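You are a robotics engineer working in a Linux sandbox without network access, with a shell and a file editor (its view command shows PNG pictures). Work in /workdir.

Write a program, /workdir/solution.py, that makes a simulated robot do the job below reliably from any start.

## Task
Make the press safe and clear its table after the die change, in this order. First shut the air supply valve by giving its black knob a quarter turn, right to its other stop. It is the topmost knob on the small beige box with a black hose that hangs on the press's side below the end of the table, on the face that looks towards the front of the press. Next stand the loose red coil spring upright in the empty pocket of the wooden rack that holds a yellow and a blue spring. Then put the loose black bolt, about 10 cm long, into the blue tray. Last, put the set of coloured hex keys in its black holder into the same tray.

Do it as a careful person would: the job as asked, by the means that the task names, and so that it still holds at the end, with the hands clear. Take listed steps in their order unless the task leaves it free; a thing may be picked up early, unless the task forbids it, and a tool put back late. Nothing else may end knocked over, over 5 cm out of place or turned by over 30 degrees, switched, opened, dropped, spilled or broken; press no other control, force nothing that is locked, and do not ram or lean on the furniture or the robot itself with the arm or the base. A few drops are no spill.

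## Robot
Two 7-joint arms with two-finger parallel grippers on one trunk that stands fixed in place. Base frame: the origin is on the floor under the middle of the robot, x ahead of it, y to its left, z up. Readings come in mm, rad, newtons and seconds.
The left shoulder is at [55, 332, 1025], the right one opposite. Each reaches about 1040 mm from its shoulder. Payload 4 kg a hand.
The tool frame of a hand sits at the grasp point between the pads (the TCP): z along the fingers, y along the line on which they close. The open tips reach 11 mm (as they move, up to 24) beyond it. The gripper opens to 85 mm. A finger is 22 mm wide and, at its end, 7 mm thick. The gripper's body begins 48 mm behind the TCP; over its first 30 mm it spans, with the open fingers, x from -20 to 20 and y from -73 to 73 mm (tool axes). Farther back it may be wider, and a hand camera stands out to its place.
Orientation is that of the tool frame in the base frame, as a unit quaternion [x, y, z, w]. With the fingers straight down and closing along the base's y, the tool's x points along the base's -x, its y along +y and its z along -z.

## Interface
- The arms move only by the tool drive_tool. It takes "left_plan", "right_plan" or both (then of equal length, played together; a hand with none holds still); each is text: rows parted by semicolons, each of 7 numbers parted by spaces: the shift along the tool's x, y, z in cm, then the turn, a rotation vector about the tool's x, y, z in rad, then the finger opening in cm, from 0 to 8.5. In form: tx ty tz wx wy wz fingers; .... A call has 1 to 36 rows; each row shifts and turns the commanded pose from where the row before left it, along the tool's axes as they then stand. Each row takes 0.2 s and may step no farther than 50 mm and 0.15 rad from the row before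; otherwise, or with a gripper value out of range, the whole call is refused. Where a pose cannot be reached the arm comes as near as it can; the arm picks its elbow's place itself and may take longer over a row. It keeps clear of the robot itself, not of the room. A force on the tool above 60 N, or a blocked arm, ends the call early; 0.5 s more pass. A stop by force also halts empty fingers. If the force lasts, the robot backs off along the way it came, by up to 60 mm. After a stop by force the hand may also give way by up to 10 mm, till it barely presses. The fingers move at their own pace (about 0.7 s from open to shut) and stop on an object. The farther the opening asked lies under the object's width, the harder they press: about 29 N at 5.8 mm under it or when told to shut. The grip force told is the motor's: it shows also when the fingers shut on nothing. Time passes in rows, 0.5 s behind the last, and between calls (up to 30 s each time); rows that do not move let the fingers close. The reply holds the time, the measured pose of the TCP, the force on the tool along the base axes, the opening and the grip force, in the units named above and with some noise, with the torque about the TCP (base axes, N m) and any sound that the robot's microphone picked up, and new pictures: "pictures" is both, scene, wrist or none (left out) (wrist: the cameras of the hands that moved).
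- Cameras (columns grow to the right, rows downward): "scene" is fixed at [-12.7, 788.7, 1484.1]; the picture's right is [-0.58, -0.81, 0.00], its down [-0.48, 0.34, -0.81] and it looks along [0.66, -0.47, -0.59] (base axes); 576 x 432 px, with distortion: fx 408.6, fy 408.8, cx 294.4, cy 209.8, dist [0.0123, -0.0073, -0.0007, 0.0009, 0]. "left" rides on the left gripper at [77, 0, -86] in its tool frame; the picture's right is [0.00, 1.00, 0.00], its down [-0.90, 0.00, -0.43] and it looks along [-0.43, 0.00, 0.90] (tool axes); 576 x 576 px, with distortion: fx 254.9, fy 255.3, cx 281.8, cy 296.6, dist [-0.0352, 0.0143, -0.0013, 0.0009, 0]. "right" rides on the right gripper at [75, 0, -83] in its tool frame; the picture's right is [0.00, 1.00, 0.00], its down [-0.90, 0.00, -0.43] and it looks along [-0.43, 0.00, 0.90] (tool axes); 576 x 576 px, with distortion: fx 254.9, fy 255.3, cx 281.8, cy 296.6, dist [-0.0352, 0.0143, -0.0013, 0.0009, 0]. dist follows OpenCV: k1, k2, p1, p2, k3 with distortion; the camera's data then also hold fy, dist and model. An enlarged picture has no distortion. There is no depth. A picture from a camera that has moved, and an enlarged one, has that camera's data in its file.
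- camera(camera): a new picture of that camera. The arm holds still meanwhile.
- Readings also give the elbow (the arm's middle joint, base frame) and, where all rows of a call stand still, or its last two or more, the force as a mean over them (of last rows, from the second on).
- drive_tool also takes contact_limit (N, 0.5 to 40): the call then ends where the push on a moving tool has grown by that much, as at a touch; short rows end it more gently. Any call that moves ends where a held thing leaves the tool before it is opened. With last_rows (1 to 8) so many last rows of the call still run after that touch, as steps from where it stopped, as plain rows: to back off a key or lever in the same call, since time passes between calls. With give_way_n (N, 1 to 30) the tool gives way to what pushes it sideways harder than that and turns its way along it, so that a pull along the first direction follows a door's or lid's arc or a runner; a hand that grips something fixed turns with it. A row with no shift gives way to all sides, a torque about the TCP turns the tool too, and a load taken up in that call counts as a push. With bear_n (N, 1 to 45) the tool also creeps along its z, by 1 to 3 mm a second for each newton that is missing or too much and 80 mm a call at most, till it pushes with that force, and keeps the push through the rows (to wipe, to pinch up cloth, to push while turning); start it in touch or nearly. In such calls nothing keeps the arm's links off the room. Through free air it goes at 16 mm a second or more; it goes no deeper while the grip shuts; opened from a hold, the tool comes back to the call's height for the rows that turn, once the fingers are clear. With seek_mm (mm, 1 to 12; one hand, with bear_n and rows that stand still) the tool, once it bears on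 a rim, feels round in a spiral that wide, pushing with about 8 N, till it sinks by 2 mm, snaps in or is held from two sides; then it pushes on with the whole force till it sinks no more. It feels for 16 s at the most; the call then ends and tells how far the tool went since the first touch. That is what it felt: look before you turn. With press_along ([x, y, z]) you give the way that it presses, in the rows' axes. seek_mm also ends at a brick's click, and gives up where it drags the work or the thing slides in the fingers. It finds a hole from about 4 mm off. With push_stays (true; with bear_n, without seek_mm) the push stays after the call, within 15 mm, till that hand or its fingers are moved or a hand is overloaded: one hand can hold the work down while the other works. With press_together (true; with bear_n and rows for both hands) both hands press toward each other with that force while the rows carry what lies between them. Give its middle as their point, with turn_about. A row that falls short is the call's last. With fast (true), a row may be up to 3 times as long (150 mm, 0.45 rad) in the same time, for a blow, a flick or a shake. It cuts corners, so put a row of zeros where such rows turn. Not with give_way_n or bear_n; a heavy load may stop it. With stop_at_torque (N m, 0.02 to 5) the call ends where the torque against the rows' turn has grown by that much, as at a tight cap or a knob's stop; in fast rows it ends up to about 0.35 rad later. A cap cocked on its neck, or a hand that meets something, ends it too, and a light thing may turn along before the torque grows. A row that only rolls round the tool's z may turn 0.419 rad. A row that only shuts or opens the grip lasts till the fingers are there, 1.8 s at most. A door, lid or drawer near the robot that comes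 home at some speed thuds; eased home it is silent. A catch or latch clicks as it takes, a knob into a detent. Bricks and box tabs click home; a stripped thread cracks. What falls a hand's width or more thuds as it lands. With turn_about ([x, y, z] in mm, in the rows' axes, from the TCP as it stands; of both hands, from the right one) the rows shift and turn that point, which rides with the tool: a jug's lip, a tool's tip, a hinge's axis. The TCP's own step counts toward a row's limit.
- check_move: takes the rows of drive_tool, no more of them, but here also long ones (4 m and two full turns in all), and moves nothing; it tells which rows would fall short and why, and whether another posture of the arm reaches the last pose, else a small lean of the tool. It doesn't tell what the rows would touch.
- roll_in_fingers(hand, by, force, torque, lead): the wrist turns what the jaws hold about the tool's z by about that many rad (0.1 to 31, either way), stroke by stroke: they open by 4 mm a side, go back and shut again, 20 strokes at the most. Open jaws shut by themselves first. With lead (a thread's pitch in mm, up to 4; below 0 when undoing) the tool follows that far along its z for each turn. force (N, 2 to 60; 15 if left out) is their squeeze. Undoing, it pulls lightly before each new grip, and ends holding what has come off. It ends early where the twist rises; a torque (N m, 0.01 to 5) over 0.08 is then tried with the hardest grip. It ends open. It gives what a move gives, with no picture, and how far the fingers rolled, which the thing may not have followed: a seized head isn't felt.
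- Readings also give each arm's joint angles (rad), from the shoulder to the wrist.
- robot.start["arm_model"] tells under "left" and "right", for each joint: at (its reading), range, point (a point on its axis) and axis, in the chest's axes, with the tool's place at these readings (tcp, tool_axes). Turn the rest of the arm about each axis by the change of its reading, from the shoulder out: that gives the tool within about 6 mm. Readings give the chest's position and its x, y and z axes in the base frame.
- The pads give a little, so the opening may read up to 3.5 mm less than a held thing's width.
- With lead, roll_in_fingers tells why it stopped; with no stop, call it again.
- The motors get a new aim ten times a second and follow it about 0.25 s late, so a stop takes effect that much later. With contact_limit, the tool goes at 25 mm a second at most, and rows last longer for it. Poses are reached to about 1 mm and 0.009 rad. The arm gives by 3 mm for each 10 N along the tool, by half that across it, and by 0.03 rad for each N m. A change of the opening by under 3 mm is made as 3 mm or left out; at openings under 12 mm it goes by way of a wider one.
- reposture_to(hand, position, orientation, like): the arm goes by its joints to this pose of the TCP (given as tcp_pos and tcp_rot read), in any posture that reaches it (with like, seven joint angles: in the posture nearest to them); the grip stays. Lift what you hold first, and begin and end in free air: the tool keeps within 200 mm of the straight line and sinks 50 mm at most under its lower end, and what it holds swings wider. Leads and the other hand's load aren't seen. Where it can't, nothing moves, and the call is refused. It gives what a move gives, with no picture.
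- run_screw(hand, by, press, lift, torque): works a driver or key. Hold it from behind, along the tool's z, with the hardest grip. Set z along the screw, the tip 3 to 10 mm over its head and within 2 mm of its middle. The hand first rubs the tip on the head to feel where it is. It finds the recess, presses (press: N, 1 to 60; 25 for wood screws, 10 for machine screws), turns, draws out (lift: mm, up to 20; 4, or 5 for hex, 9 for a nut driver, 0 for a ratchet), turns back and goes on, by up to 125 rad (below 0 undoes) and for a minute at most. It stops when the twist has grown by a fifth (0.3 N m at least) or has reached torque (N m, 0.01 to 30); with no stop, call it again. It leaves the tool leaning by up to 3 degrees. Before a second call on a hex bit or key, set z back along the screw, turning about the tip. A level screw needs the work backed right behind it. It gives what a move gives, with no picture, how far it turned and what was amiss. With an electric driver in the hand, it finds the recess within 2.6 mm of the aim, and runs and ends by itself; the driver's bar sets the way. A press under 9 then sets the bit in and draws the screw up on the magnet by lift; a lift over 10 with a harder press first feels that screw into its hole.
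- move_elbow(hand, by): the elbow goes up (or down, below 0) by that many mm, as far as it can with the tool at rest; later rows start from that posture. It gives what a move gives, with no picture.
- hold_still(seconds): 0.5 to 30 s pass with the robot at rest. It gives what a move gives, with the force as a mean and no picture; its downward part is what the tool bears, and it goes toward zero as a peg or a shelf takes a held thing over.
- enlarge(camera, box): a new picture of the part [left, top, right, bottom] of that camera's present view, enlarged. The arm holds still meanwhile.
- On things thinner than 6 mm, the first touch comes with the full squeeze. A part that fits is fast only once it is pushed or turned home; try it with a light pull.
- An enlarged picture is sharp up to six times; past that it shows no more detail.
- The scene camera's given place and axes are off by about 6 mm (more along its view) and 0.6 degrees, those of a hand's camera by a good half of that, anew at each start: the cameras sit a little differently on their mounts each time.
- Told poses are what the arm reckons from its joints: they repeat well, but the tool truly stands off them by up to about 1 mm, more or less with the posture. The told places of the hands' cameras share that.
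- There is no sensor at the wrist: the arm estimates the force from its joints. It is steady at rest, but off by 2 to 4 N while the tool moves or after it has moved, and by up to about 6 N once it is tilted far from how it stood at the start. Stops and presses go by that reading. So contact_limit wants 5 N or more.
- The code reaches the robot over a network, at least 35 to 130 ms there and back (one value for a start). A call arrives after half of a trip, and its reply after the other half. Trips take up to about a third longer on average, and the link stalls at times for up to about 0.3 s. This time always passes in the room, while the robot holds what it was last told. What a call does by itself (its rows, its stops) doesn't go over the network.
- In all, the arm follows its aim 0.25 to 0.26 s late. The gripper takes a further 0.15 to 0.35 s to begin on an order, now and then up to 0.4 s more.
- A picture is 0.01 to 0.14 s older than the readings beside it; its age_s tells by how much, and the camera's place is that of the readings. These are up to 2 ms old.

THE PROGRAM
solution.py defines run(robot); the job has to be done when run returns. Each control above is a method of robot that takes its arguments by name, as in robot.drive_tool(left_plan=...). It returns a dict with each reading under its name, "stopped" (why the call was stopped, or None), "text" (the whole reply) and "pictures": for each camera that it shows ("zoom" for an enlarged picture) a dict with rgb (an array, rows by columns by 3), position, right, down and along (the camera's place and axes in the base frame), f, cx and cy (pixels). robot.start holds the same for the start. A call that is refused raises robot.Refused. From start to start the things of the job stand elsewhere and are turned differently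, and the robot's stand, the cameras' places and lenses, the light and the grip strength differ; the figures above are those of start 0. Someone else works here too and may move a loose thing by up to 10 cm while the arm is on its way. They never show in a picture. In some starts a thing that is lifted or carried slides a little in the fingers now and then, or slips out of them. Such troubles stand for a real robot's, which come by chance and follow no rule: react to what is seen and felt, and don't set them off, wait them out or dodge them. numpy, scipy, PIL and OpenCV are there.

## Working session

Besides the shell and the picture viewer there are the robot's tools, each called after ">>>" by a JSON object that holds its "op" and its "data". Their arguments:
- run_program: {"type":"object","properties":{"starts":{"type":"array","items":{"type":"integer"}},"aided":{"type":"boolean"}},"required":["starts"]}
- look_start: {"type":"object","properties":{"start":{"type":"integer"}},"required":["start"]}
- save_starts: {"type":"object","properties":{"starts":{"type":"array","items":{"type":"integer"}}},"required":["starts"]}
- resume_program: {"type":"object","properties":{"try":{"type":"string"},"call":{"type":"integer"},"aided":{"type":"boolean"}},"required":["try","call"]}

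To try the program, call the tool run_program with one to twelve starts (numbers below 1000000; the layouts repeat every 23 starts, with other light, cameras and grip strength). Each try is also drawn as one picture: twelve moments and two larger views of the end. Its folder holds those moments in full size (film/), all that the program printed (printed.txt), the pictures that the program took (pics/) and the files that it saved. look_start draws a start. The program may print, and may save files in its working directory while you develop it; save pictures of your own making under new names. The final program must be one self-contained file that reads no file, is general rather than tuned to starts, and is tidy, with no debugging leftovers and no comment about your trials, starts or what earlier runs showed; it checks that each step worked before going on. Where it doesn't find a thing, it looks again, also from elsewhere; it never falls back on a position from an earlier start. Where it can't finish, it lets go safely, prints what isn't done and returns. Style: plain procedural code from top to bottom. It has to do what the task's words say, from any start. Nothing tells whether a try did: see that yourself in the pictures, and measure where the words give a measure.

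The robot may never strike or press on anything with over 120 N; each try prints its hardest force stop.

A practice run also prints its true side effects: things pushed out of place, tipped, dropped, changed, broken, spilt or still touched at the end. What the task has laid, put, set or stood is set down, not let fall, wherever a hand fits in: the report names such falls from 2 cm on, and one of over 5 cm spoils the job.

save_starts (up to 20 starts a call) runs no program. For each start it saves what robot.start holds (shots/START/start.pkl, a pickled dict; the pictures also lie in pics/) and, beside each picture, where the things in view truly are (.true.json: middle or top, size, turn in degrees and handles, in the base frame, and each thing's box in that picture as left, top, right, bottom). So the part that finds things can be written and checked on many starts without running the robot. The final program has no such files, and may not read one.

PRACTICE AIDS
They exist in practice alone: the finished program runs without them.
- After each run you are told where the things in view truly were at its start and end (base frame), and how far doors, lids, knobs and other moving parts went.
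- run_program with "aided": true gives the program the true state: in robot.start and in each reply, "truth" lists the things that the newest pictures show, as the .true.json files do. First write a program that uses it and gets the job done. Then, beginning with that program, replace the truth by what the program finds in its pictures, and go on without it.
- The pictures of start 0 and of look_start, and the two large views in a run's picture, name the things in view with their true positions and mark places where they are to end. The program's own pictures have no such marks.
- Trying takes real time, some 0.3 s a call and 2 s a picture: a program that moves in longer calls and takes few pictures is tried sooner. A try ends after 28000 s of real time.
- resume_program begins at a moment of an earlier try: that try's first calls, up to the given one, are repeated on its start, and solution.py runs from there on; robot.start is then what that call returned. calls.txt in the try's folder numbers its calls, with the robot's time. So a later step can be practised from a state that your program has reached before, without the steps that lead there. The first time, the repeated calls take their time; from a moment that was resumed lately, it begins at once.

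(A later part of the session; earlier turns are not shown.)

```bash
cd /workdir/dev; sleep 300; cat m_k1.txt; pgrep -fa mc2
```

```text
OK   9000 7 <keys-49-41> bolt/l/c5/t35 | keys/l/c5/t25 | | 4s
OK   9001 8 bolt/l/c6/t55 | Dkeys/r/c6/t60 <keys-27+24> keys/r/c5/t55 tray/r/c5/t60 keys/r/c7/t40 | tray/r/c6/t60 | 34s
OK   9002 9 <keys-19-57> bolt/r/c5/t45 | tray/l/c4/t50 keys/r/c7/t25 | tray/l/c6/t50 | 7s
OK   9003 10 <keys+43+29> bolt/l/c5/t30 | keys/l/c5/t25 | | 3s
OK   9004 11 bolt/r/c5/t45 | keys/r/c5/t40 tray/r/c4/t50 <keys+31+80> keys/r/c7/t65 keys/r/c5/t30 | tray/l/c5/t55 | 17s
OK   9005 12 <keys-15-33> bolt/l/c5/t30 | keys/l/c5/t20 | | 2s
OK   9006 13 <keys+47-36> bolt/r/c6/t55 | keys/r/c5/t60 tray/l/c5/t60 keys/r/c6/t30 | tray/l/c6/t60 | 24s
OK   9007 14 bolt/r/c6/t60 | keys/r/c9/t60 tray/r/c5/t55 <keys-30+36> keys/r/c5/t35 | tray/r/c5/t55 | 16s
OK   9008 15 <keys-52-3> bolt/l/c5/t50 | keys/l/c5/t55 tray/l/c4/t50 keys/r/c5/t35 | tray/r/c4/t50 | 19s
OK   9009 16 <keys-87+27> bolt/r/c5/t50 | keys/r/c7/t65 tray/r/c5/t45 keys/r/c6/t35 | tray/r/c7/t45 | 22s
OK   9010 17 <keys+59+2> bolt/r/c5/t40 | tray/l/c4/t30 keys/r/c6/t30 | tray/r/c4/t50 | 7s
OK   9011 18 <keys+47-41> bolt/l/c5/t35 | keys/l/c6/t50 keys/l/c5/t30 | | 43s
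OK   9012 19 <keys+41-50> bolt/l/c5/t30 | keys/l/c7/t40 keys/l/c5/t25 | | 21s
OK   9013 20 bolt/r/c6/t55 | keys/r/c5/t60 tray/r/c5/t60 <keys+72-47> tray/r/c3/t20 keys/r/c8/t10 | tray/r/c6/t60 | 32s
OK   9014 21 <keys+22+36> bolt/l/c5/t30 | keys/l/c5/t30 | | 2s
OK   9015 22 <keys+30-34> bolt/r/c5/t45 | Dkeys/r/c7/t56 keys/r/c6/t45 tray/r/c4/t50 keys/r/c5/t35 | tray/r/c4/t50 | 18s
OK   9016 0 <keys+32-65> bolt/l/c5/t45 | keys/l/c5/t55 keys/l/c5/t15 | | 19s
OK   9017 1 bolt/l/c5/t45 | keys/l/c9/t65 tray/r/c4/t60 <keys+0+62> keys/l/c6/t35 | tray/r/c6/t60 | 22s
OK   9018 2 <keys+53-2S> bolt/l/c5/t45 | Dkeys/r/c19/t64 Dkeys/r/c6/t48 tray/l/c4/t50 keys/r/c6/t35 | tray/r/c4/t60 | 18s
OK   9019 3 <keys-53+1> bolt/l/c5/t45 | tray/r/c4/t45 keys/r/c8/t40! | tray/r/c4/t50 | 8s
OK   9020 4 <keys+48+84> bolt/r/c5/t45 | keys/r/c8/t35 tray/r/c3/t45 keys/r/c5/t30 | tray/r/c5/t50 | 23s
OK   9021 5 <keys+27+36> bolt/l/c5/t30 | Dkeys/l/c5/t52 keys/l/c7/t40 | | 12s
OK   9022 6 <keys-41-14> bolt/r/c6/t55 | keys/r/c8/t50 tray/r/c5/t45 keys/r/c6/t35 | tray/r/c6/t60 | 16s
OK   9023 7 bolt/l/c5/t35 | keys/l/c5/t30 | | 3s
FAIL 9024 8 <keys-10-99> bolt/l/c6/t55 | NONE 5s
OK   9025 9 <keys-11+98> bolt/r/c5/t45 | keys/r/c4/t20 tray/r/c3/t40 keys/r/c6/t35 | tray/l/c6/t50 | 13s
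OK   9026 10 <keys+15+38> bolt/l/c5/t30 | keys/l/c5/t25 | | 3s
OK   9027 11 <keys-33-34> bolt/r/c5/t45 | tray/r/c4/t50 keys/r/c7/t35 | tray/l/c5/t55 | 7s
OK   9028 12 <keys+16+47> bolt/l/c5/t30 | keys/l/c5/t25 | | 2s
15675 timeout 540 python mc2.py keys 9000 9046
```

```bash
pkill -f mc2.py; cd /workdir; cmp solution.py dev/final_v5.py && echo same
```

```text
same
```

>>> {"op": "run_program", "data": {"starts": [2036,2037,2038,2039,2040,2041,2042,2043,2044,2045,2046,2047], "aided": false}}

```text
start 2036: the program ran to its end; ended at 224 s after 107 calls; force stops 0; side effects: none; picture: runs/078_start2036/film.png
truly, at the start (base frame, mm): air supply valve middle [504.0, 311.0, 533.0], turned to 45.0 degrees (shut -45.0, open 45.0); die spring middle [754.0, 231.0, 945.0], turned -135.0 degrees; free spring pocket top [831.0, 180.0, 911.0], turned 135.0 degrees; short slot bolt middle [574.0, 364.0, 950.0], turned -124.0 degrees; parts tray middle [765.0, 673.0, 937.0], turned -14.0 degrees; hex key set middle [815.0, 324.0, 914.0], turned -173.0 degrees
truly, at the end (base frame, mm): air supply valve middle [504.0, 311.0, 533.0], turned to -45.0 degrees (shut -45.0, open 45.0); die spring middle [829.0, 179.0, 957.0], turned -116.0 degrees; free spring pocket top [831.0, 180.0, 911.0], turned 135.0 degrees; short slot bolt middle [758.0, 737.0, 954.0], turned -104.0 degrees; parts tray middle [765.0, 673.0, 937.0], turned -14.0 degrees; hex key set middle [765.0, 659.0, 918.0], turned -164.0 degrees
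truly, parts that move: air supply valve turns from -45 (shut) to 45 (open) degrees: 45 at the start, -45 to 45 on the way, -45 at the end; main switch turns from -45 (shut) to 45 (open) degrees: 45 at the start, 45 to 45 on the way, 45 at the end

start 2037: the program ran to its end; ended at 445 s after 198 calls; force stops 0; side effects: none; picture: runs/078_start2037/film.png
truly, at the start (base frame, mm): air supply valve middle [626.0, -87.0, 533.0], turned to 45.0 degrees (shut -45.0, open 45.0); die spring middle [773.0, -325.0, 945.0], turned 114.0 degrees; free spring pocket top [765.0, -410.0, 911.0], turned 90.0 degrees; short slot bolt middle [739.0, -105.0, 950.0], turned 110.0 degrees; parts tray middle [1019.0, -10.0, 937.0], turned 74.0 degrees; hex key set middle [985.0, -260.0, 914.0], turned -165.0 degrees
truly, at the end (base frame, mm): air supply valve middle [626.0, -87.0, 533.0], turned to -45.0 degrees (shut -45.0, open 45.0); die spring middle [764.0, -410.0, 957.0], turned 111.0 degrees; free spring pocket top [765.0, -410.0, 911.0], turned 90.0 degrees; short slot bolt middle [964.0, -18.0, 954.0], turned 105.0 degrees; parts tray middle [1023.0, -11.0, 937.0], turned 75.0 degrees; hex key set middle [1056.0, -7.0, 918.0], turned -156.0 degrees
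truly, parts that move: air supply valve turns from -45 (shut) to 45 (open) degrees: 45 at the start, -45 to 45 on the way, -45 at the end

start 2038: the program ran to its end; ended at 568 s after 238 calls; force stops 0; side effects: none; picture: runs/078_start2038/film.png
truly, at the start (base frame, mm): air supply valve middle [626.0, -137.0, 533.0], turned to 45.0 degrees (shut -45.0, open 45.0); die spring middle [907.0, -317.0, 945.0], turned 18.0 degrees; free spring pocket top [764.0, -460.0, 911.0], turned 90.0 degrees; short slot bolt middle [769.0, -21.0, 950.0], turned -78.0 degrees; parts tray middle [999.0, -48.0, 937.0], turned 9.0 degrees; hex key set middle [1033.0, -410.0, 914.0], turned -157.0 degrees
truly, at the end (base frame, mm): air supply valve middle [626.0, -137.0, 533.0], turned to -45.0 degrees (shut -45.0, open 45.0); die spring middle [763.0, -459.0, 957.0], turned 12.0 degrees; free spring pocket top [764.0, -460.0, 911.0], turned 90.0 degrees; short slot bolt middle [977.0, -114.0, 954.0], turned -83.0 degrees; parts tray middle [990.0, -50.0, 937.0], turned 10.0 degrees; hex key set middle [987.0, -33.0, 918.0], turned -170.0 degrees
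truly, parts that move: air supply valve turns from -45 (shut) to 45 (open) degrees: 45 at the start, -45 to 45 on the way, -45 at the end

start 2039: the program ran to its end; ended at 384 s after 181 calls; force stops 0; side effects: none; picture: runs/078_start2039/film.png
truly, at the start (base frame, mm): air supply valve middle [626.0, -87.0, 533.0], turned to 45.0 degrees (shut -45.0, open 45.0); die spring middle [727.0, -317.0, 945.0], turned 88.0 degrees; free spring pocket top [765.0, -410.0, 911.0], turned 90.0 degrees; short slot bolt middle [801.0, -27.0, 950.0], turned 152.0 degrees; parts tray middle [939.0, -39.0, 937.0], turned 179.0 degrees; hex key set middle [821.0, -243.0, 914.0], turned -85.0 degrees
truly, at the end (base frame, mm): air supply valve middle [626.0, -87.0, 533.0], turned to -45.0 degrees (shut -45.0, open 45.0); die spring middle [764.0, -411.0, 957.0], turned 83.0 degrees; free spring pocket top [765.0, -410.0, 911.0], turned 90.0 degrees; short slot bolt middle [915.0, -107.0, 954.0], turned 169.0 degrees; parts tray middle [941.0, -45.0, 937.0], turned 179.0 degrees; hex key set middle [942.0, -16.0, 918.0], turned 0.0 degrees
truly, parts that move: air supply valve turns from -45 (shut) to 45 (open) degrees: 45 at the start, -45 to 45 on the way, -45 at the end

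start 2040: the program ran to its end; ended at 414 s after 187 calls; force stops 0; side effects: none; picture: runs/078_start2040/film.png
truly, at the start (base frame, mm): air supply valve middle [626.0, -137.0, 533.0], turned to 45.0 degrees (shut -45.0, open 45.0); die spring middle [726.0, -361.0, 945.0], turned 120.0 degrees; free spring pocket top [764.0, -460.0, 911.0], turned 90.0 degrees; short slot bolt middle [789.0, -148.0, 950.0], turned -38.0 degrees; parts tray middle [1004.0, -53.0, 937.0], turned -48.0 degrees; hex key set middle [1054.0, -427.0, 914.0], turned -36.0 degrees
truly, at the end (base frame, mm): air supply valve middle [626.0, -137.0, 533.0], turned to -45.0 degrees (shut -45.0, open 45.0); die spring middle [765.0, -462.0, 957.0], turned 103.0 degrees; free spring pocket top [764.0, -460.0, 911.0], turned 90.0 degrees; short slot bolt middle [949.0, -78.0, 954.0], turned -41.0 degrees; parts tray middle [1006.0, -53.0, 937.0], turned -48.0 degrees; hex key set middle [1038.0, -41.0, 918.0], turned 3.0 degrees
truly, parts that move: air supply valve turns from -45 (shut) to 45 (open) degrees: 45 at the start, -45 to 45 on the way, -45 at the end

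start 2041: the program ran to its end; ended at 381 s after 173 calls; force stops 0; side effects: none; picture: runs/078_start2041/film.png
truly, at the start (base frame, mm): air supply valve middle [626.0, -37.0, 533.0], turned to 45.0 degrees (shut -45.0, open 45.0); die spring middle [887.0, -279.0, 945.0], turned 133.0 degrees; free spring pocket top [765.0, -360.0, 911.0], turned 90.0 degrees; short slot bolt middle [705.0, 38.0, 950.0], turned 116.0 degrees; parts tray middle [910.0, 33.0, 937.0], turned -81.0 degrees; hex key set middle [743.0, -242.0, 914.0], turned -116.0 degrees
truly, at the end (base frame, mm): air supply valve middle [626.0, -37.0, 533.0], turned to -45.0 degrees (shut -45.0, open 45.0); die spring middle [764.0, -358.0, 957.0], turned 153.0 degrees; free spring pocket top [765.0, -360.0, 911.0], turned 90.0 degrees; short slot bolt middle [864.0, -1.0, 954.0], turned 100.0 degrees; parts tray middle [917.0, 35.0, 937.0], turned -80.0 degrees; hex key set middle [944.0, 54.0, 918.0], turned -130.0 degrees
truly, parts that move: air supply valve turns from -45 (shut) to 45 (open) degrees: 45 at the start, -45 to 45 on the way, -45 at the end

start 2042: the program ran to its end; ended at 269 s after 128 calls; force stops 0; side effects: none; picture: runs/078_start2042/film.png
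truly, at the start (base frame, mm): air supply valve middle [504.0, 311.0, 533.0], turned to 45.0 degrees (shut -45.0, open 45.0); die spring middle [691.0, 316.0, 945.0], turned -122.0 degrees; free spring pocket top [831.0, 180.0, 911.0], turned 135.0 degrees; short slot bolt middle [690.0, 529.0, 950.0], turned 75.0 degrees; parts tray middle [793.0, 699.0, 937.0], turned -7.0 degrees; hex key set middle [754.0, 388.0, 914.0], turned 88.0 degrees
truly, at the end (base frame, mm): air supply valve middle [504.0, 311.0, 533.0], turned to -45.0 degrees (shut -45.0, open 45.0); die spring middle [829.0, 179.0, 957.0], turned -108.0 degrees; free spring pocket top [831.0, 180.0, 911.0], turned 135.0 degrees; short slot bolt middle [777.0, 763.0, 954.0], turned 83.0 degrees; parts tray middle [793.0, 699.0, 937.0], turned -7.0 degrees; hex key set middle [790.0, 680.0, 918.0], turned 14.0 degrees
truly, parts that move: air supply valve turns from -45 (shut) to 45 (open) degrees: 45 at the start, -45 to 45 on the way, -45 at the end

start 2043: the program ran to its end; ended at 243 s after 110 calls; force stops 0; side effects: none; picture: runs/078_start2043/film.png
truly, at the start (base frame, mm): air supply valve middle [504.0, 311.0, 533.0], turned to 45.0 degrees (shut -45.0, open 45.0); die spring middle [649.0, 290.0, 945.0], turned 128.0 degrees; free spring pocket top [831.0, 180.0, 911.0], turned 135.0 degrees; short slot bolt middle [695.0, 493.0, 950.0], turned 99.0 degrees; parts tray middle [770.0, 667.0, 937.0], turned 54.0 degrees; hex key set middle [914.0, 422.0, 914.0], turned 177.0 degrees
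truly, at the end (base frame, mm): air supply valve middle [504.0, 311.0, 533.0], turned to -45.0 degrees (shut -45.0, open 45.0); die spring middle [832.0, 179.0, 957.0], turned 153.0 degrees; free spring pocket top [831.0, 180.0, 911.0], turned 135.0 degrees; short slot bolt middle [707.0, 683.0, 954.0], turned 140.0 degrees; parts tray middle [770.0, 667.0, 937.0], turned 54.0 degrees; hex key set middle [795.0, 650.0, 918.0], turned -126.0 degrees
truly, parts that move: air supply valve turns from -45 (shut) to 45 (open) degrees: 45 at the start, -45 to 45 on the way, -45 at the end; right run button slides from 0 (shut) to 6 (open) mm: -0 at the start, -0 to -0 on the way, -0 at the end

start 2044: the program ran to its end; ended at 451 s after 193 calls; force stops 0; side effects: none; picture: runs/078_start2044/film.png
truly, at the start (base frame, mm): air supply valve middle [576.0, -136.0, 533.0], turned to 45.0 degrees (shut -45.0, open 45.0); die spring middle [666.0, -344.0, 945.0], turned 66.0 degrees; free spring pocket top [715.0, -460.0, 911.0], turned 90.0 degrees; short slot bolt middle [721.0, -185.0, 950.0], turned 148.0 degrees; parts tray middle [1008.0, -53.0, 937.0], turned 98.0 degrees; hex key set middle [913.0, -278.0, 914.0], turned -52.0 degrees
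truly, at the end (base frame, mm): air supply valve middle [576.0, -136.0, 533.0], turned to -45.0 degrees (shut -45.0, open 45.0); die spring middle [714.0, -459.0, 957.0], turned 58.0 degrees; free spring pocket top [715.0, -460.0, 911.0], turned 90.0 degrees; short slot bolt middle [958.0, -84.0, 954.0], turned 159.0 degrees; parts tray middle [1010.0, -53.0, 937.0], turned 98.0 degrees; hex key set middle [1043.0, -63.0, 918.0], turned -11.0 degrees
truly, parts that move: air supply valve turns from -45 (shut) to 45 (open) degrees: 45 at the start, -45 to 45 on the way, -45 at the end; mode selector turns from -50 (shut) to 50 (open) degrees: 50 at the start, 50 to 50 on the way, 50 at the end; main switch turns from -45 (shut) to 45 (open) degrees: 45 at the start, 45 to 45 on the way, 45 at the end

start 2045: the program ran to its end; ended at 231 s after 108 calls; force stops 0; side effects: none; picture: runs/078_start2045/film.png
truly, at the start (base frame, mm): air supply valve middle [469.0, 347.0, 533.0], turned to 45.0 degrees (shut -45.0, open 45.0); die spring middle [654.0, 333.0, 945.0], turned 135.0 degrees; free spring pocket top [795.0, 216.0, 911.0], turned 135.0 degrees; short slot bolt middle [595.0, 436.0, 950.0], turned -164.0 degrees; parts tray middle [715.0, 739.0, 937.0], turned 115.0 degrees; hex key set middle [745.0, 408.0, 914.0], turned 7.0 degrees
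truly, at the end (base frame, mm): air supply valve middle [469.0, 347.0, 533.0], turned to -45.0 degrees (shut -45.0, open 45.0); die spring middle [796.0, 214.0, 957.0], turned 158.0 degrees; free spring pocket top [795.0, 216.0, 911.0], turned 135.0 degrees; short slot bolt middle [673.0, 694.0, 954.0], turned -155.0 degrees; parts tray middle [715.0, 739.0, 937.0], turned 115.0 degrees; hex key set middle [749.0, 740.0, 918.0], turned 5.0 degrees
truly, parts that move: air supply valve turns from -45 (shut) to 45 (open) degrees: 45 at the start, -45 to 45 on the way, -45 at the end

start 2046: the program ran to its end; ended at 439 s after 201 calls; force stops 0; side effects: none; picture: runs/078_start2046/film.png
truly, at the start (base frame, mm): air supply valve middle [576.0, -137.0, 533.0], turned to 45.0 degrees (shut -45.0, open 45.0); die spring middle [855.0, -364.0, 945.0], turned 161.0 degrees; free spring pocket top [714.0, -460.0, 911.0], turned 90.0 degrees; short slot bolt middle [723.0, -102.0, 950.0], turned 170.0 degrees; parts tray middle [903.0, -43.0, 937.0], turned 11.0 degrees; hex key set middle [943.0, -428.0, 914.0], turned 49.0 degrees
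truly, at the end (base frame, mm): air supply valve middle [576.0, -137.0, 533.0], turned to -45.0 degrees (shut -45.0, open 45.0); die spring middle [712.0, -460.0, 957.0], turned 160.0 degrees; free spring pocket top [714.0, -460.0, 911.0], turned 90.0 degrees; short slot bolt middle [866.0, 10.0, 954.0], turned -168.0 degrees; parts tray middle [899.0, -45.0, 937.0], turned 11.0 degrees; hex key set middle [909.0, -75.0, 918.0], turned 12.0 degrees
truly, parts that move: air supply valve turns from -45 (shut) to 45 (open) degrees: 45 at the start, -45 to 45 on the way, -45 at the end

start 2047: the program ran to its end; ended at 288 s after 130 calls; force stops 0; side effects: none; picture: runs/078_start2047/film.png
truly, at the start (base frame, mm): air supply valve middle [504.0, 311.0, 533.0], turned to 45.0 degrees (shut -45.0, open 45.0); die spring middle [848.0, 349.0, 945.0], turned -134.0 degrees; free spring pocket top [831.0, 180.0, 911.0], turned 135.0 degrees; short slot bolt middle [493.0, 515.0, 950.0], turned 121.0 degrees; parts tray middle [706.0, 621.0, 937.0], turned -116.0 degrees; hex key set middle [938.0, 487.0, 914.0], turned 27.0 degrees
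truly, at the end (base frame, mm): air supply valve middle [504.0, 311.0, 533.0], turned to -45.0 degrees (shut -45.0, open 45.0); die spring middle [832.0, 179.0, 957.0], turned -114.0 degrees; free spring pocket top [831.0, 180.0, 911.0], turned 135.0 degrees; short slot bolt middle [772.0, 617.0, 954.0], turned 158.0 degrees; parts tray middle [706.0, 621.0, 937.0], turned -116.0 degrees; hex key set middle [679.0, 633.0, 918.0], turned 24.0 degrees
truly, parts that move: air supply valve turns from -45 (shut) to 45 (open) degrees: 45 at the start, -45 to 45 on the way, -45 at the end
```

```bash
cd /workdir; cat runs/078_start20*/printed.txt | head; ls runs/078_start2038; cat dev/summ.py | head -30
```

```text
calls.txt
film
film.png
pics
printed.txt
solution.py
import pickle,json,numpy as np,cv2
for s in range(40):
    d=pickle.load(open(f'shots/{s}/start.pkl','rb'))
    T={}
    for c in ['scene','left','right']:
        for t in json.load(open(f'shots/{s}/pics/000_{c}.true.json'))['things']: T.setdefault(t['name'],t)
    v=T.get('air supply valve')
    print(s,'V',v and (v['pivot'],v['axis'],v['now'],v['shut_open']),'cam',d['pictures']['scene']['position'],d['pictures']['scene']['along'],d['pictures']['scene']['f'],d['left_tcp_pos'],d['right_tcp_pos'],d['chest position'])
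    for n,t in T.items():
        if n!='air supply valve': print('    ',n,t.get('centre',t.get('top')),t['size'],t['yaw'],t.get('tilt'))
```

View /workdir/runs/078_start2038/film.png

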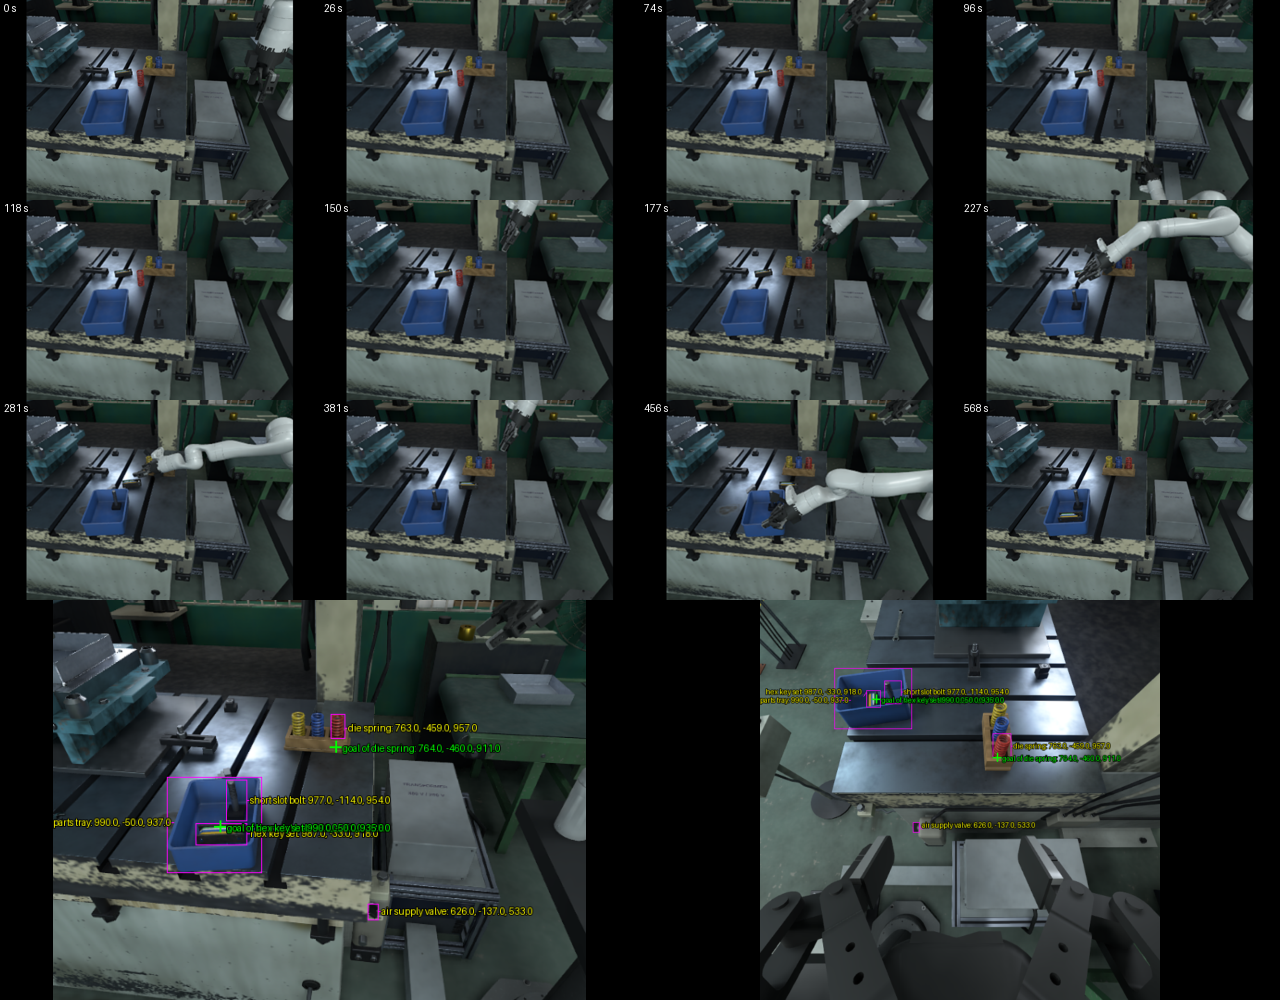

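>>> {"op": "run_program", "data": {"starts": [2048,2049,2050,2051,2052,2053,2054,2055,2056,2057,2058,2059], "aided": false}}

```text
start 2048: the program ran to its end; ended at 466 s after 216 calls; force stops 0; side effects: none; picture: runs/079_start2048/film.png
truly, at the start (base frame, mm): air supply valve middle [626.0, -37.0, 533.0], turned to 45.0 degrees (shut -45.0, open 45.0); die spring middle [885.0, -282.0, 945.0], turned 160.0 degrees; free spring pocket top [765.0, -360.0, 911.0], turned 90.0 degrees; short slot bolt middle [693.0, -98.0, 950.0], turned 54.0 degrees; parts tray middle [983.0, 76.0, 937.0], turned -79.0 degrees; hex key set middle [950.0, -166.0, 914.0], turned -72.0 degrees
truly, at the end (base frame, mm): air supply valve middle [626.0, -37.0, 533.0], turned to -45.0 degrees (shut -45.0, open 45.0); die spring middle [765.0, -363.0, 957.0], turned -162.0 degrees; free spring pocket top [765.0, -360.0, 911.0], turned 90.0 degrees; short slot bolt middle [919.0, 82.0, 954.0], turned 82.0 degrees; parts tray middle [981.0, 73.0, 937.0], turned -78.0 degrees; hex key set middle [1010.0, 92.0, 918.0], turned 32.0 degrees
truly, parts that move: air supply valve turns from -45 (shut) to 45 (open) degrees: 45 at the start, -45 to 45 on the way, -45 at the end; right run button slides from 0 (shut) to 6 (open) mm: -0 at the start, -0 to -0 on the way, -0 at the end; press emergency stop slides from 0 (shut) to 8 (open) mm: 0 at the start, 0 to 0 on the way, 0 at the end

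start 2049: the program ran to its end; ended at 544 s after 259 calls; force stops 0; side effects: none; picture: runs/079_start2049/film.png
truly, at the start (base frame, mm): air supply valve middle [626.0, -87.0, 533.0], turned to 45.0 degrees (shut -45.0, open 45.0); die spring middle [736.0, -232.0, 945.0], turned -11.0 degrees; free spring pocket top [765.0, -410.0, 911.0], turned 90.0 degrees; short slot bolt middle [771.0, -46.0, 950.0], turned -179.0 degrees; parts tray middle [946.0, -2.0, 937.0], turned 17.0 degrees; hex key set middle [990.0, -369.0, 914.0], turned -72.0 degrees
truly, at the end (base frame, mm): air supply valve middle [626.0, -87.0, 533.0], turned to -45.0 degrees (shut -45.0, open 45.0); die spring middle [764.0, -411.0, 957.0], turned -23.0 degrees; free spring pocket top [765.0, -410.0, 911.0], turned 90.0 degrees; short slot bolt middle [905.0, 49.0, 954.0], turned -165.0 degrees; parts tray middle [945.0, -1.0, 937.0], turned 17.0 degrees; hex key set middle [954.0, -28.0, 918.0], turned 18.0 degrees
truly, parts that move: air supply valve turns from -45 (shut) to 45 (open) degrees: 45 at the start, -45 to 45 on the way, -45 at the end

start 2050: the program ran to its end; ended at 412 s after 188 calls; force stops 0; side effects: none; picture: runs/079_start2050/film.png
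truly, at the start (base frame, mm): air supply valve middle [576.0, -86.0, 533.0], turned to 45.0 degrees (shut -45.0, open 45.0); die spring middle [695.0, -492.0, 945.0], turned 69.0 degrees; free spring pocket top [715.0, -410.0, 911.0], turned 90.0 degrees; short slot bolt middle [676.0, -144.0, 950.0], turned 140.0 degrees; parts tray middle [908.0, 12.0, 937.0], turned 4.0 degrees; hex key set middle [896.0, -225.0, 914.0], turned 148.0 degrees
truly, at the end (base frame, mm): air supply valve middle [576.0, -86.0, 533.0], turned to -45.0 degrees (shut -45.0, open 45.0); die spring middle [714.0, -410.0, 957.0], turned 63.0 degrees; free spring pocket top [715.0, -410.0, 911.0], turned 90.0 degrees; short slot bolt middle [886.0, -52.0, 954.0], turned 118.0 degrees; parts tray middle [906.0, 10.0, 937.0], turned 4.0 degrees; hex key set middle [903.0, 41.0, 918.0], turned -176.0 degrees
truly, parts that move: air supply valve turns from -45 (shut) to 45 (open) degrees: 45 at the start, -45 to 45 on the way, -45 at the end

start 2051: the program ran to its end; ended at 335 s after 154 calls; force stops 0; side effects: none; picture: runs/079_start2051/film.png
truly, at the start (base frame, mm): air supply valve middle [626.0, -36.0, 533.0], turned to 45.0 degrees (shut -45.0, open 45.0); die spring middle [721.0, -188.0, 945.0], turned 91.0 degrees; free spring pocket top [765.0, -360.0, 911.0], turned 90.0 degrees; short slot bolt middle [717.0, -56.0, 950.0], turned 50.0 degrees; parts tray middle [914.0, 38.0, 937.0], turned 109.0 degrees; hex key set middle [848.0, -220.0, 914.0], turned 142.0 degrees
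truly, at the end (base frame, mm): air supply valve middle [626.0, -36.0, 533.0], turned to -45.0 degrees (shut -45.0, open 45.0); die spring middle [763.0, -360.0, 957.0], turned 79.0 degrees; free spring pocket top [765.0, -360.0, 911.0], turned 90.0 degrees; short slot bolt middle [866.0, -6.0, 954.0], turned 27.0 degrees; parts tray middle [913.0, 38.0, 937.0], turned 110.0 degrees; hex key set middle [948.0, 36.0, 918.0], turned -179.0 degrees
truly, parts that move: air supply valve turns from -45 (shut) to 45 (open) degrees: 45 at the start, -45 to 45 on the way, -45 at the end

start 2052: the program ran to its end; ended at 277 s after 124 calls; force stops 0; side effects: none; picture: runs/079_start2052/film.png
truly, at the start (base frame, mm): air supply valve middle [504.0, 311.0, 533.0], turned to 45.0 degrees (shut -45.0, open 45.0); die spring middle [746.0, 210.0, 945.0], turned -7.0 degrees; free spring pocket top [831.0, 180.0, 911.0], turned 135.0 degrees; short slot bolt middle [672.0, 394.0, 950.0], turned 60.0 degrees; parts tray middle [780.0, 680.0, 937.0], turned -48.0 degrees; hex key set middle [943.0, 400.0, 914.0], turned 102.0 degrees
truly, at the end (base frame, mm): air supply valve middle [504.0, 311.0, 533.0], turned to -45.0 degrees (shut -45.0, open 45.0); die spring middle [831.0, 180.0, 957.0], turned 18.0 degrees; free spring pocket top [831.0, 180.0, 911.0], turned 135.0 degrees; short slot bolt middle [720.0, 657.0, 954.0], turned 133.0 degrees; parts tray middle [780.0, 680.0, 937.0], turned -48.0 degrees; hex key set middle [796.0, 710.0, 918.0], turned -118.0 degrees
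truly, parts that move: air supply valve turns from -45 (shut) to 45 (open) degrees: 45 at the start, -45 to 45 on the way, -45 at the end

start 2053: the program ran to its end; ended at 494 s after 224 calls; force stops 0; side effects: none; picture: runs/079_start2053/film.png
truly, at the start (base frame, mm): air supply valve middle [626.0, -86.0, 533.0], turned to 45.0 degrees (shut -45.0, open 45.0); die spring middle [904.0, -312.0, 945.0], turned -82.0 degrees; short slot bolt middle [760.0, 74.0, 950.0], turned 1.0 degrees; parts tray middle [1007.0, -14.0, 937.0], turned -62.0 degrees; hex key set middle [985.0, -222.0, 914.0], turned -94.0 degrees
truly, at the end (base frame, mm): air supply valve middle [626.0, -86.0, 533.0], turned to -45.0 degrees (shut -45.0, open 45.0); die spring middle [764.0, -407.0, 957.0], turned -74.0 degrees; free spring pocket top [765.0, -410.0, 911.0], turned 90.0 degrees; short slot bolt middle [947.0, -22.0, 954.0], turned 0.0 degrees; parts tray middle [1007.0, -14.0, 937.0], turned -62.0 degrees; hex key set middle [1029.0, 11.0, 918.0], turned 48.0 degrees
truly, parts that move: air supply valve turns from -45 (shut) to 45 (open) degrees: 45 at the start, -45 to 45 on the way, -45 at the end

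start 2054: the program ran to its end; ended at 233 s after 109 calls; force stops 0; side effects: none; picture: runs/079_start2054/film.png
truly, at the start (base frame, mm): air supply valve middle [504.0, 311.0, 533.0], turned to 45.0 degrees (shut -45.0, open 45.0); die spring middle [795.0, 403.0, 945.0], turned 36.0 degrees; free spring pocket top [831.0, 180.0, 911.0], turned 135.0 degrees; short slot bolt middle [580.0, 371.0, 950.0], turned 125.0 degrees; parts tray middle [765.0, 702.0, 937.0], turned 66.0 degrees; hex key set middle [761.0, 288.0, 914.0], turned 63.0 degrees
truly, at the end (base frame, mm): air supply valve middle [504.0, 311.0, 533.0], turned to -45.0 degrees (shut -45.0, open 45.0); die spring middle [832.0, 180.0, 957.0], turned 37.0 degrees; free spring pocket top [831.0, 180.0, 911.0], turned 135.0 degrees; short slot bolt middle [812.0, 655.0, 954.0], turned 162.0 degrees; parts tray middle [765.0, 702.0, 937.0], turned 66.0 degrees; hex key set middle [754.0, 710.0, 918.0], turned 36.0 degrees
truly, parts that move: air supply valve turns from -45 (shut) to 45 (open) degrees: 45 at the start, -45 to 45 on the way, -45 at the end

start 2055: the program ran to its end; ended at 467 s after 213 calls; force stops 0; side effects: none; picture: runs/079_start2055/film.png
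truly, at the start (base frame, mm): air supply valve middle [626.0, -37.0, 533.0], turned to 45.0 degrees (shut -45.0, open 45.0); die spring middle [790.0, -248.0, 945.0], turned -91.0 degrees; free spring pocket top [765.0, -360.0, 911.0], turned 90.0 degrees; short slot bolt middle [734.0, -12.0, 950.0], turned 54.0 degrees; parts tray middle [1015.0, 49.0, 937.0], turned 103.0 degrees; hex key set middle [965.0, -285.0, 914.0], turned -104.0 degrees
truly, at the end (base frame, mm): air supply valve middle [626.0, -37.0, 533.0], turned to -45.0 degrees (shut -45.0, open 45.0); die spring middle [763.0, -361.0, 957.0], turned -102.0 degrees; free spring pocket top [765.0, -360.0, 911.0], turned 90.0 degrees; short slot bolt middle [954.0, 57.0, 954.0], turned 74.0 degrees; parts tray middle [1016.0, 50.0, 937.0], turned 104.0 degrees; hex key set middle [1043.0, 69.0, 918.0], turned -147.0 degrees
truly, parts that move: air supply valve turns from -45 (shut) to 45 (open) degrees: 45 at the start, -45 to 45 on the way, -45 at the end

start 2056: the program ran to its end; ended at 405 s after 175 calls; force stops 0; side effects: none; picture: runs/079_start2056/film.png
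truly, at the start (base frame, mm): air supply valve middle [576.0, -137.0, 533.0], turned to 45.0 degrees (shut -45.0, open 45.0); die spring middle [656.0, -294.0, 945.0], turned -2.0 degrees; free spring pocket top [714.0, -460.0, 911.0], turned 90.0 degrees; short slot bolt middle [674.0, 5.0, 950.0], turned -65.0 degrees; parts tray middle [943.0, -48.0, 937.0], turned -40.0 degrees; hex key set middle [818.0, -297.0, 914.0], turned 19.0 degrees
truly, at the end (base frame, mm): air supply valve middle [576.0, -137.0, 533.0], turned to -45.0 degrees (shut -45.0, open 45.0); die spring middle [710.0, -456.0, 957.0], turned -15.0 degrees; free spring pocket top [714.0, -460.0, 911.0], turned 90.0 degrees; short slot bolt middle [889.0, -82.0, 954.0], turned -50.0 degrees; parts tray middle [944.0, -50.0, 937.0], turned -40.0 degrees; hex key set middle [973.0, -36.0, 918.0], turned 10.0 degrees
truly, parts that move: air supply valve turns from -45 (shut) to 45 (open) degrees: 45 at the start, -45 to 45 on the way, -45 at the end; right run button slides from 0 (shut) to 6 (open) mm: -0 at the start, -0 to -0 on the way, -0 at the end

start 2057: the program ran to its end; ended at 309 s after 128 calls; force stops 0; side effects: none; picture: runs/079_start2057/film.png
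truly, at the start (base frame, mm): air supply valve middle [504.0, 311.0, 533.0], turned to 45.0 degrees (shut -45.0, open 45.0); die spring middle [814.0, 421.0, 945.0], turned 129.0 degrees; free spring pocket top [831.0, 180.0, 911.0], turned 135.0 degrees; short slot bolt middle [614.0, 461.0, 950.0], turned 6.0 degrees; parts tray middle [758.0, 693.0, 937.0], turned 177.0 degrees; hex key set middle [708.0, 346.0, 914.0], turned -128.0 degrees
truly, at the end (base frame, mm): air supply valve middle [504.0, 311.0, 533.0], turned to -45.0 degrees (shut -45.0, open 45.0); die spring middle [828.0, 181.0, 957.0], turned 112.0 degrees; free spring pocket top [831.0, 180.0, 911.0], turned 135.0 degrees; short slot bolt middle [739.0, 754.0, 954.0], turned 6.0 degrees; parts tray middle [758.0, 693.0, 937.0], turned 178.0 degrees; hex key set middle [761.0, 693.0, 918.0], turned -152.0 degrees
truly, parts that move: air supply valve turns from -45 (shut) to 45 (open) degrees: 45 at the start, -45 to 45 on the way, -45 at the end

start 2058: the program ran to its end; ended at 418 s after 196 calls; force stops 0; side effects: none; picture: runs/079_start2058/film.png
truly, at the start (base frame, mm): air supply valve middle [676.0, -87.0, 533.0], turned to 45.0 degrees (shut -45.0, open 45.0); die spring middle [752.0, -271.0, 945.0], turned 180.0 degrees; free spring pocket top [815.0, -410.0, 911.0], turned 90.0 degrees; short slot bolt middle [760.0, -9.0, 950.0], turned -171.0 degrees; parts tray middle [941.0, -21.0, 937.0], turned 174.0 degrees; hex key set middle [837.0, -270.0, 914.0], turned 80.0 degrees
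truly, at the end (base frame, mm): air supply valve middle [676.0, -87.0, 533.0], turned to -45.0 degrees (shut -45.0, open 45.0); die spring middle [812.0, -410.0, 957.0], turned 170.0 degrees; free spring pocket top [815.0, -410.0, 911.0], turned 90.0 degrees; short slot bolt middle [913.0, -81.0, 954.0], turned 174.0 degrees; parts tray middle [942.0, -24.0, 937.0], turned 175.0 degrees; hex key set middle [947.0, 7.0, 918.0], turned -4.0 degrees
truly, parts that move: air supply valve turns from -45 (shut) to 45 (open) degrees: 45 at the start, -45 to 45 on the way, -45 at the end

start 2059: the program ran to its end; ended at 257 s after 112 calls; force stops 0; side effects: none; picture: runs/079_start2059/film.png
truly, at the start (base frame, mm): air supply valve middle [504.0, 311.0, 533.0], turned to 45.0 degrees (shut -45.0, open 45.0); die spring middle [754.0, 231.0, 945.0], turned -135.0 degrees; free spring pocket top [831.0, 180.0, 911.0], turned 135.0 degrees; short slot bolt middle [574.0, 364.0, 950.0], turned -124.0 degrees; parts tray middle [765.0, 673.0, 937.0], turned -14.0 degrees; hex key set middle [815.0, 324.0, 914.0], turned -173.0 degrees
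truly, at the end (base frame, mm): air supply valve middle [504.0, 311.0, 533.0], turned to -45.0 degrees (shut -45.0, open 45.0); die spring middle [832.0, 181.0, 957.0], turned -115.0 degrees; free spring pocket top [831.0, 180.0, 911.0], turned 135.0 degrees; short slot bolt middle [757.0, 737.0, 954.0], turned -105.0 degrees; parts tray middle [765.0, 673.0, 937.0], turned -14.0 degrees; hex key set middle [777.0, 669.0, 918.0], turned -126.0 degrees
truly, parts that move: air supply valve turns from -45 (shut) to 45 (open) degrees: 45 at the start, -45 to 45 on the way, -45 at the end; right run button slides from 0 (shut) to 6 (open) mm: -0 at the start, -0 to -0 on the way, -0 at the end
```

```bash
cd /workdir; cat runs/079_start20*/printed.txt | head; head -c 1500 runs/079_start2049/calls.txt; echo; cat dev/an.py | head -40; cat runs/07[89]_*/calls.txt | grep -i -c "stop"
```

```text
1 4.4 s reposture_to
2 8.8 s reposture_to
3 9.6 s drive_tool
4 12.8 s reposture_to
5 16.1 s reposture_to
6 19.4 s reposture_to
7 20.2 s drive_tool
8 20.4 s camera
9 23.1 s drive_tool
10 23.2 s camera
11 24.9 s drive_tool
12 25.0 s camera
13 26.7 s camera
14 29.4 s drive_tool
15 29.6 s camera
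16 31.4 s drive_tool
17 31.5 s camera
18 44.4 s reposture_to
19 46.3 s reposture_to
20 48.2 s reposture_to
21 48.3 s camera
22 52.7 s reposture_to
23 52.8 s camera
24 71.8 s reposture_to
25 73.6 s reposture_to
26 75.3 s drive_tool
27 77.2 s reposture_to
28 79.0 s reposture_to
29 80.9 s reposture_to
30 82.7 s reposture_to
31 84.4 s reposture_to
32 87.0 s reposture_to
33 87.9 s drive_tool
34 88.0 s camera
35 89.8 s drive_tool
36 89.9 s camera
37 92.7 s drive_tool
38 94.6 s drive_tool
39 102.2 s drive_tool
40 103.7 s drive_tool
41 104.8 s drive_tool
42 108.2 s drive_tool
43 108.4 s camera
44 109.9 s drive_tool
45 112.1 s reposture_to
46 114.1 s reposture_to
47 116.3 s reposture_to
48 118.3 s reposture_to
49 120.3 s reposture_to
50 122.3 s reposture_to
51 124.4 s reposture_to
52 124.6 s camera
53 128.0 s drive_tool
54 129.9 s reposture_to
55 130.8 s drive_tool
56 130.9 s camera
57 132.7 s drive_tool
58 132.8 s camera
59 135.9 s drive_tool
60 137.5 s drive_tool
61 139.6 s drive_tool
62 142.1 s drive_tool
63 142.2 s camera
64 145.2 s drive_tool
65 149.8 s drive_tool
66 152.5 s drive_tool
67 153.8 s drive_tool
68 155.3 s drive_tool
69 156.7 s drive_tool
70 156.8 s camera
71 160.0 s reposture_to

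import sys,glob,re
for d in sorted(glob.glob('/workdir/runs/'+sys.argv[1]+'*'),key=lambda s:int(s.split('start')[1].split('_')[0])):
    try: L=open(d+'/debug.txt').read().split('\n')
    except FileNotFoundError: continue
    print('==',d.split('/')[-1],open(d+'/printed.txt').read()[:400].strip())
    tag=''
    for l in L:
        if 'picture' in l: tag=' '.join(l.split()[0:1]+l.split()[2:5])
        m=re.search(r'locate (\w+) (\[.*?\]) (None|\(.*?\)) ?(err (\S+) (\S+) (\S+) yaw (\S+))?',l)
        if m:
            bad=m[3]=='None' or 'up 1.0' not in l
            if m[4]:
                e=[float(m[i]) for i in (5,6,7,8)]
                lim=3.5 if 'back 50' in tag or ('over' in tag and m[1]=='rack') else 10
                bad|= (e[0]**2+e[1]**2+e[2]**2)**.5>lim or (abs(e[3])>8 and (m[1]!='bolt' or 'back 50' in tag))
            mv=re.search(r'moved (\d+)',l)
            if mv and int(mv[1])>12: bad=True
            if bad: print('  ',tag,'|',re.sub(r"\.0\b|'|up 1.0",'',l.strip()[7:]))
        if 'knob None' in l or 'press None' in l or 'REFUSED' in l: print('  ',tag,l.strip()[:110])
0
```

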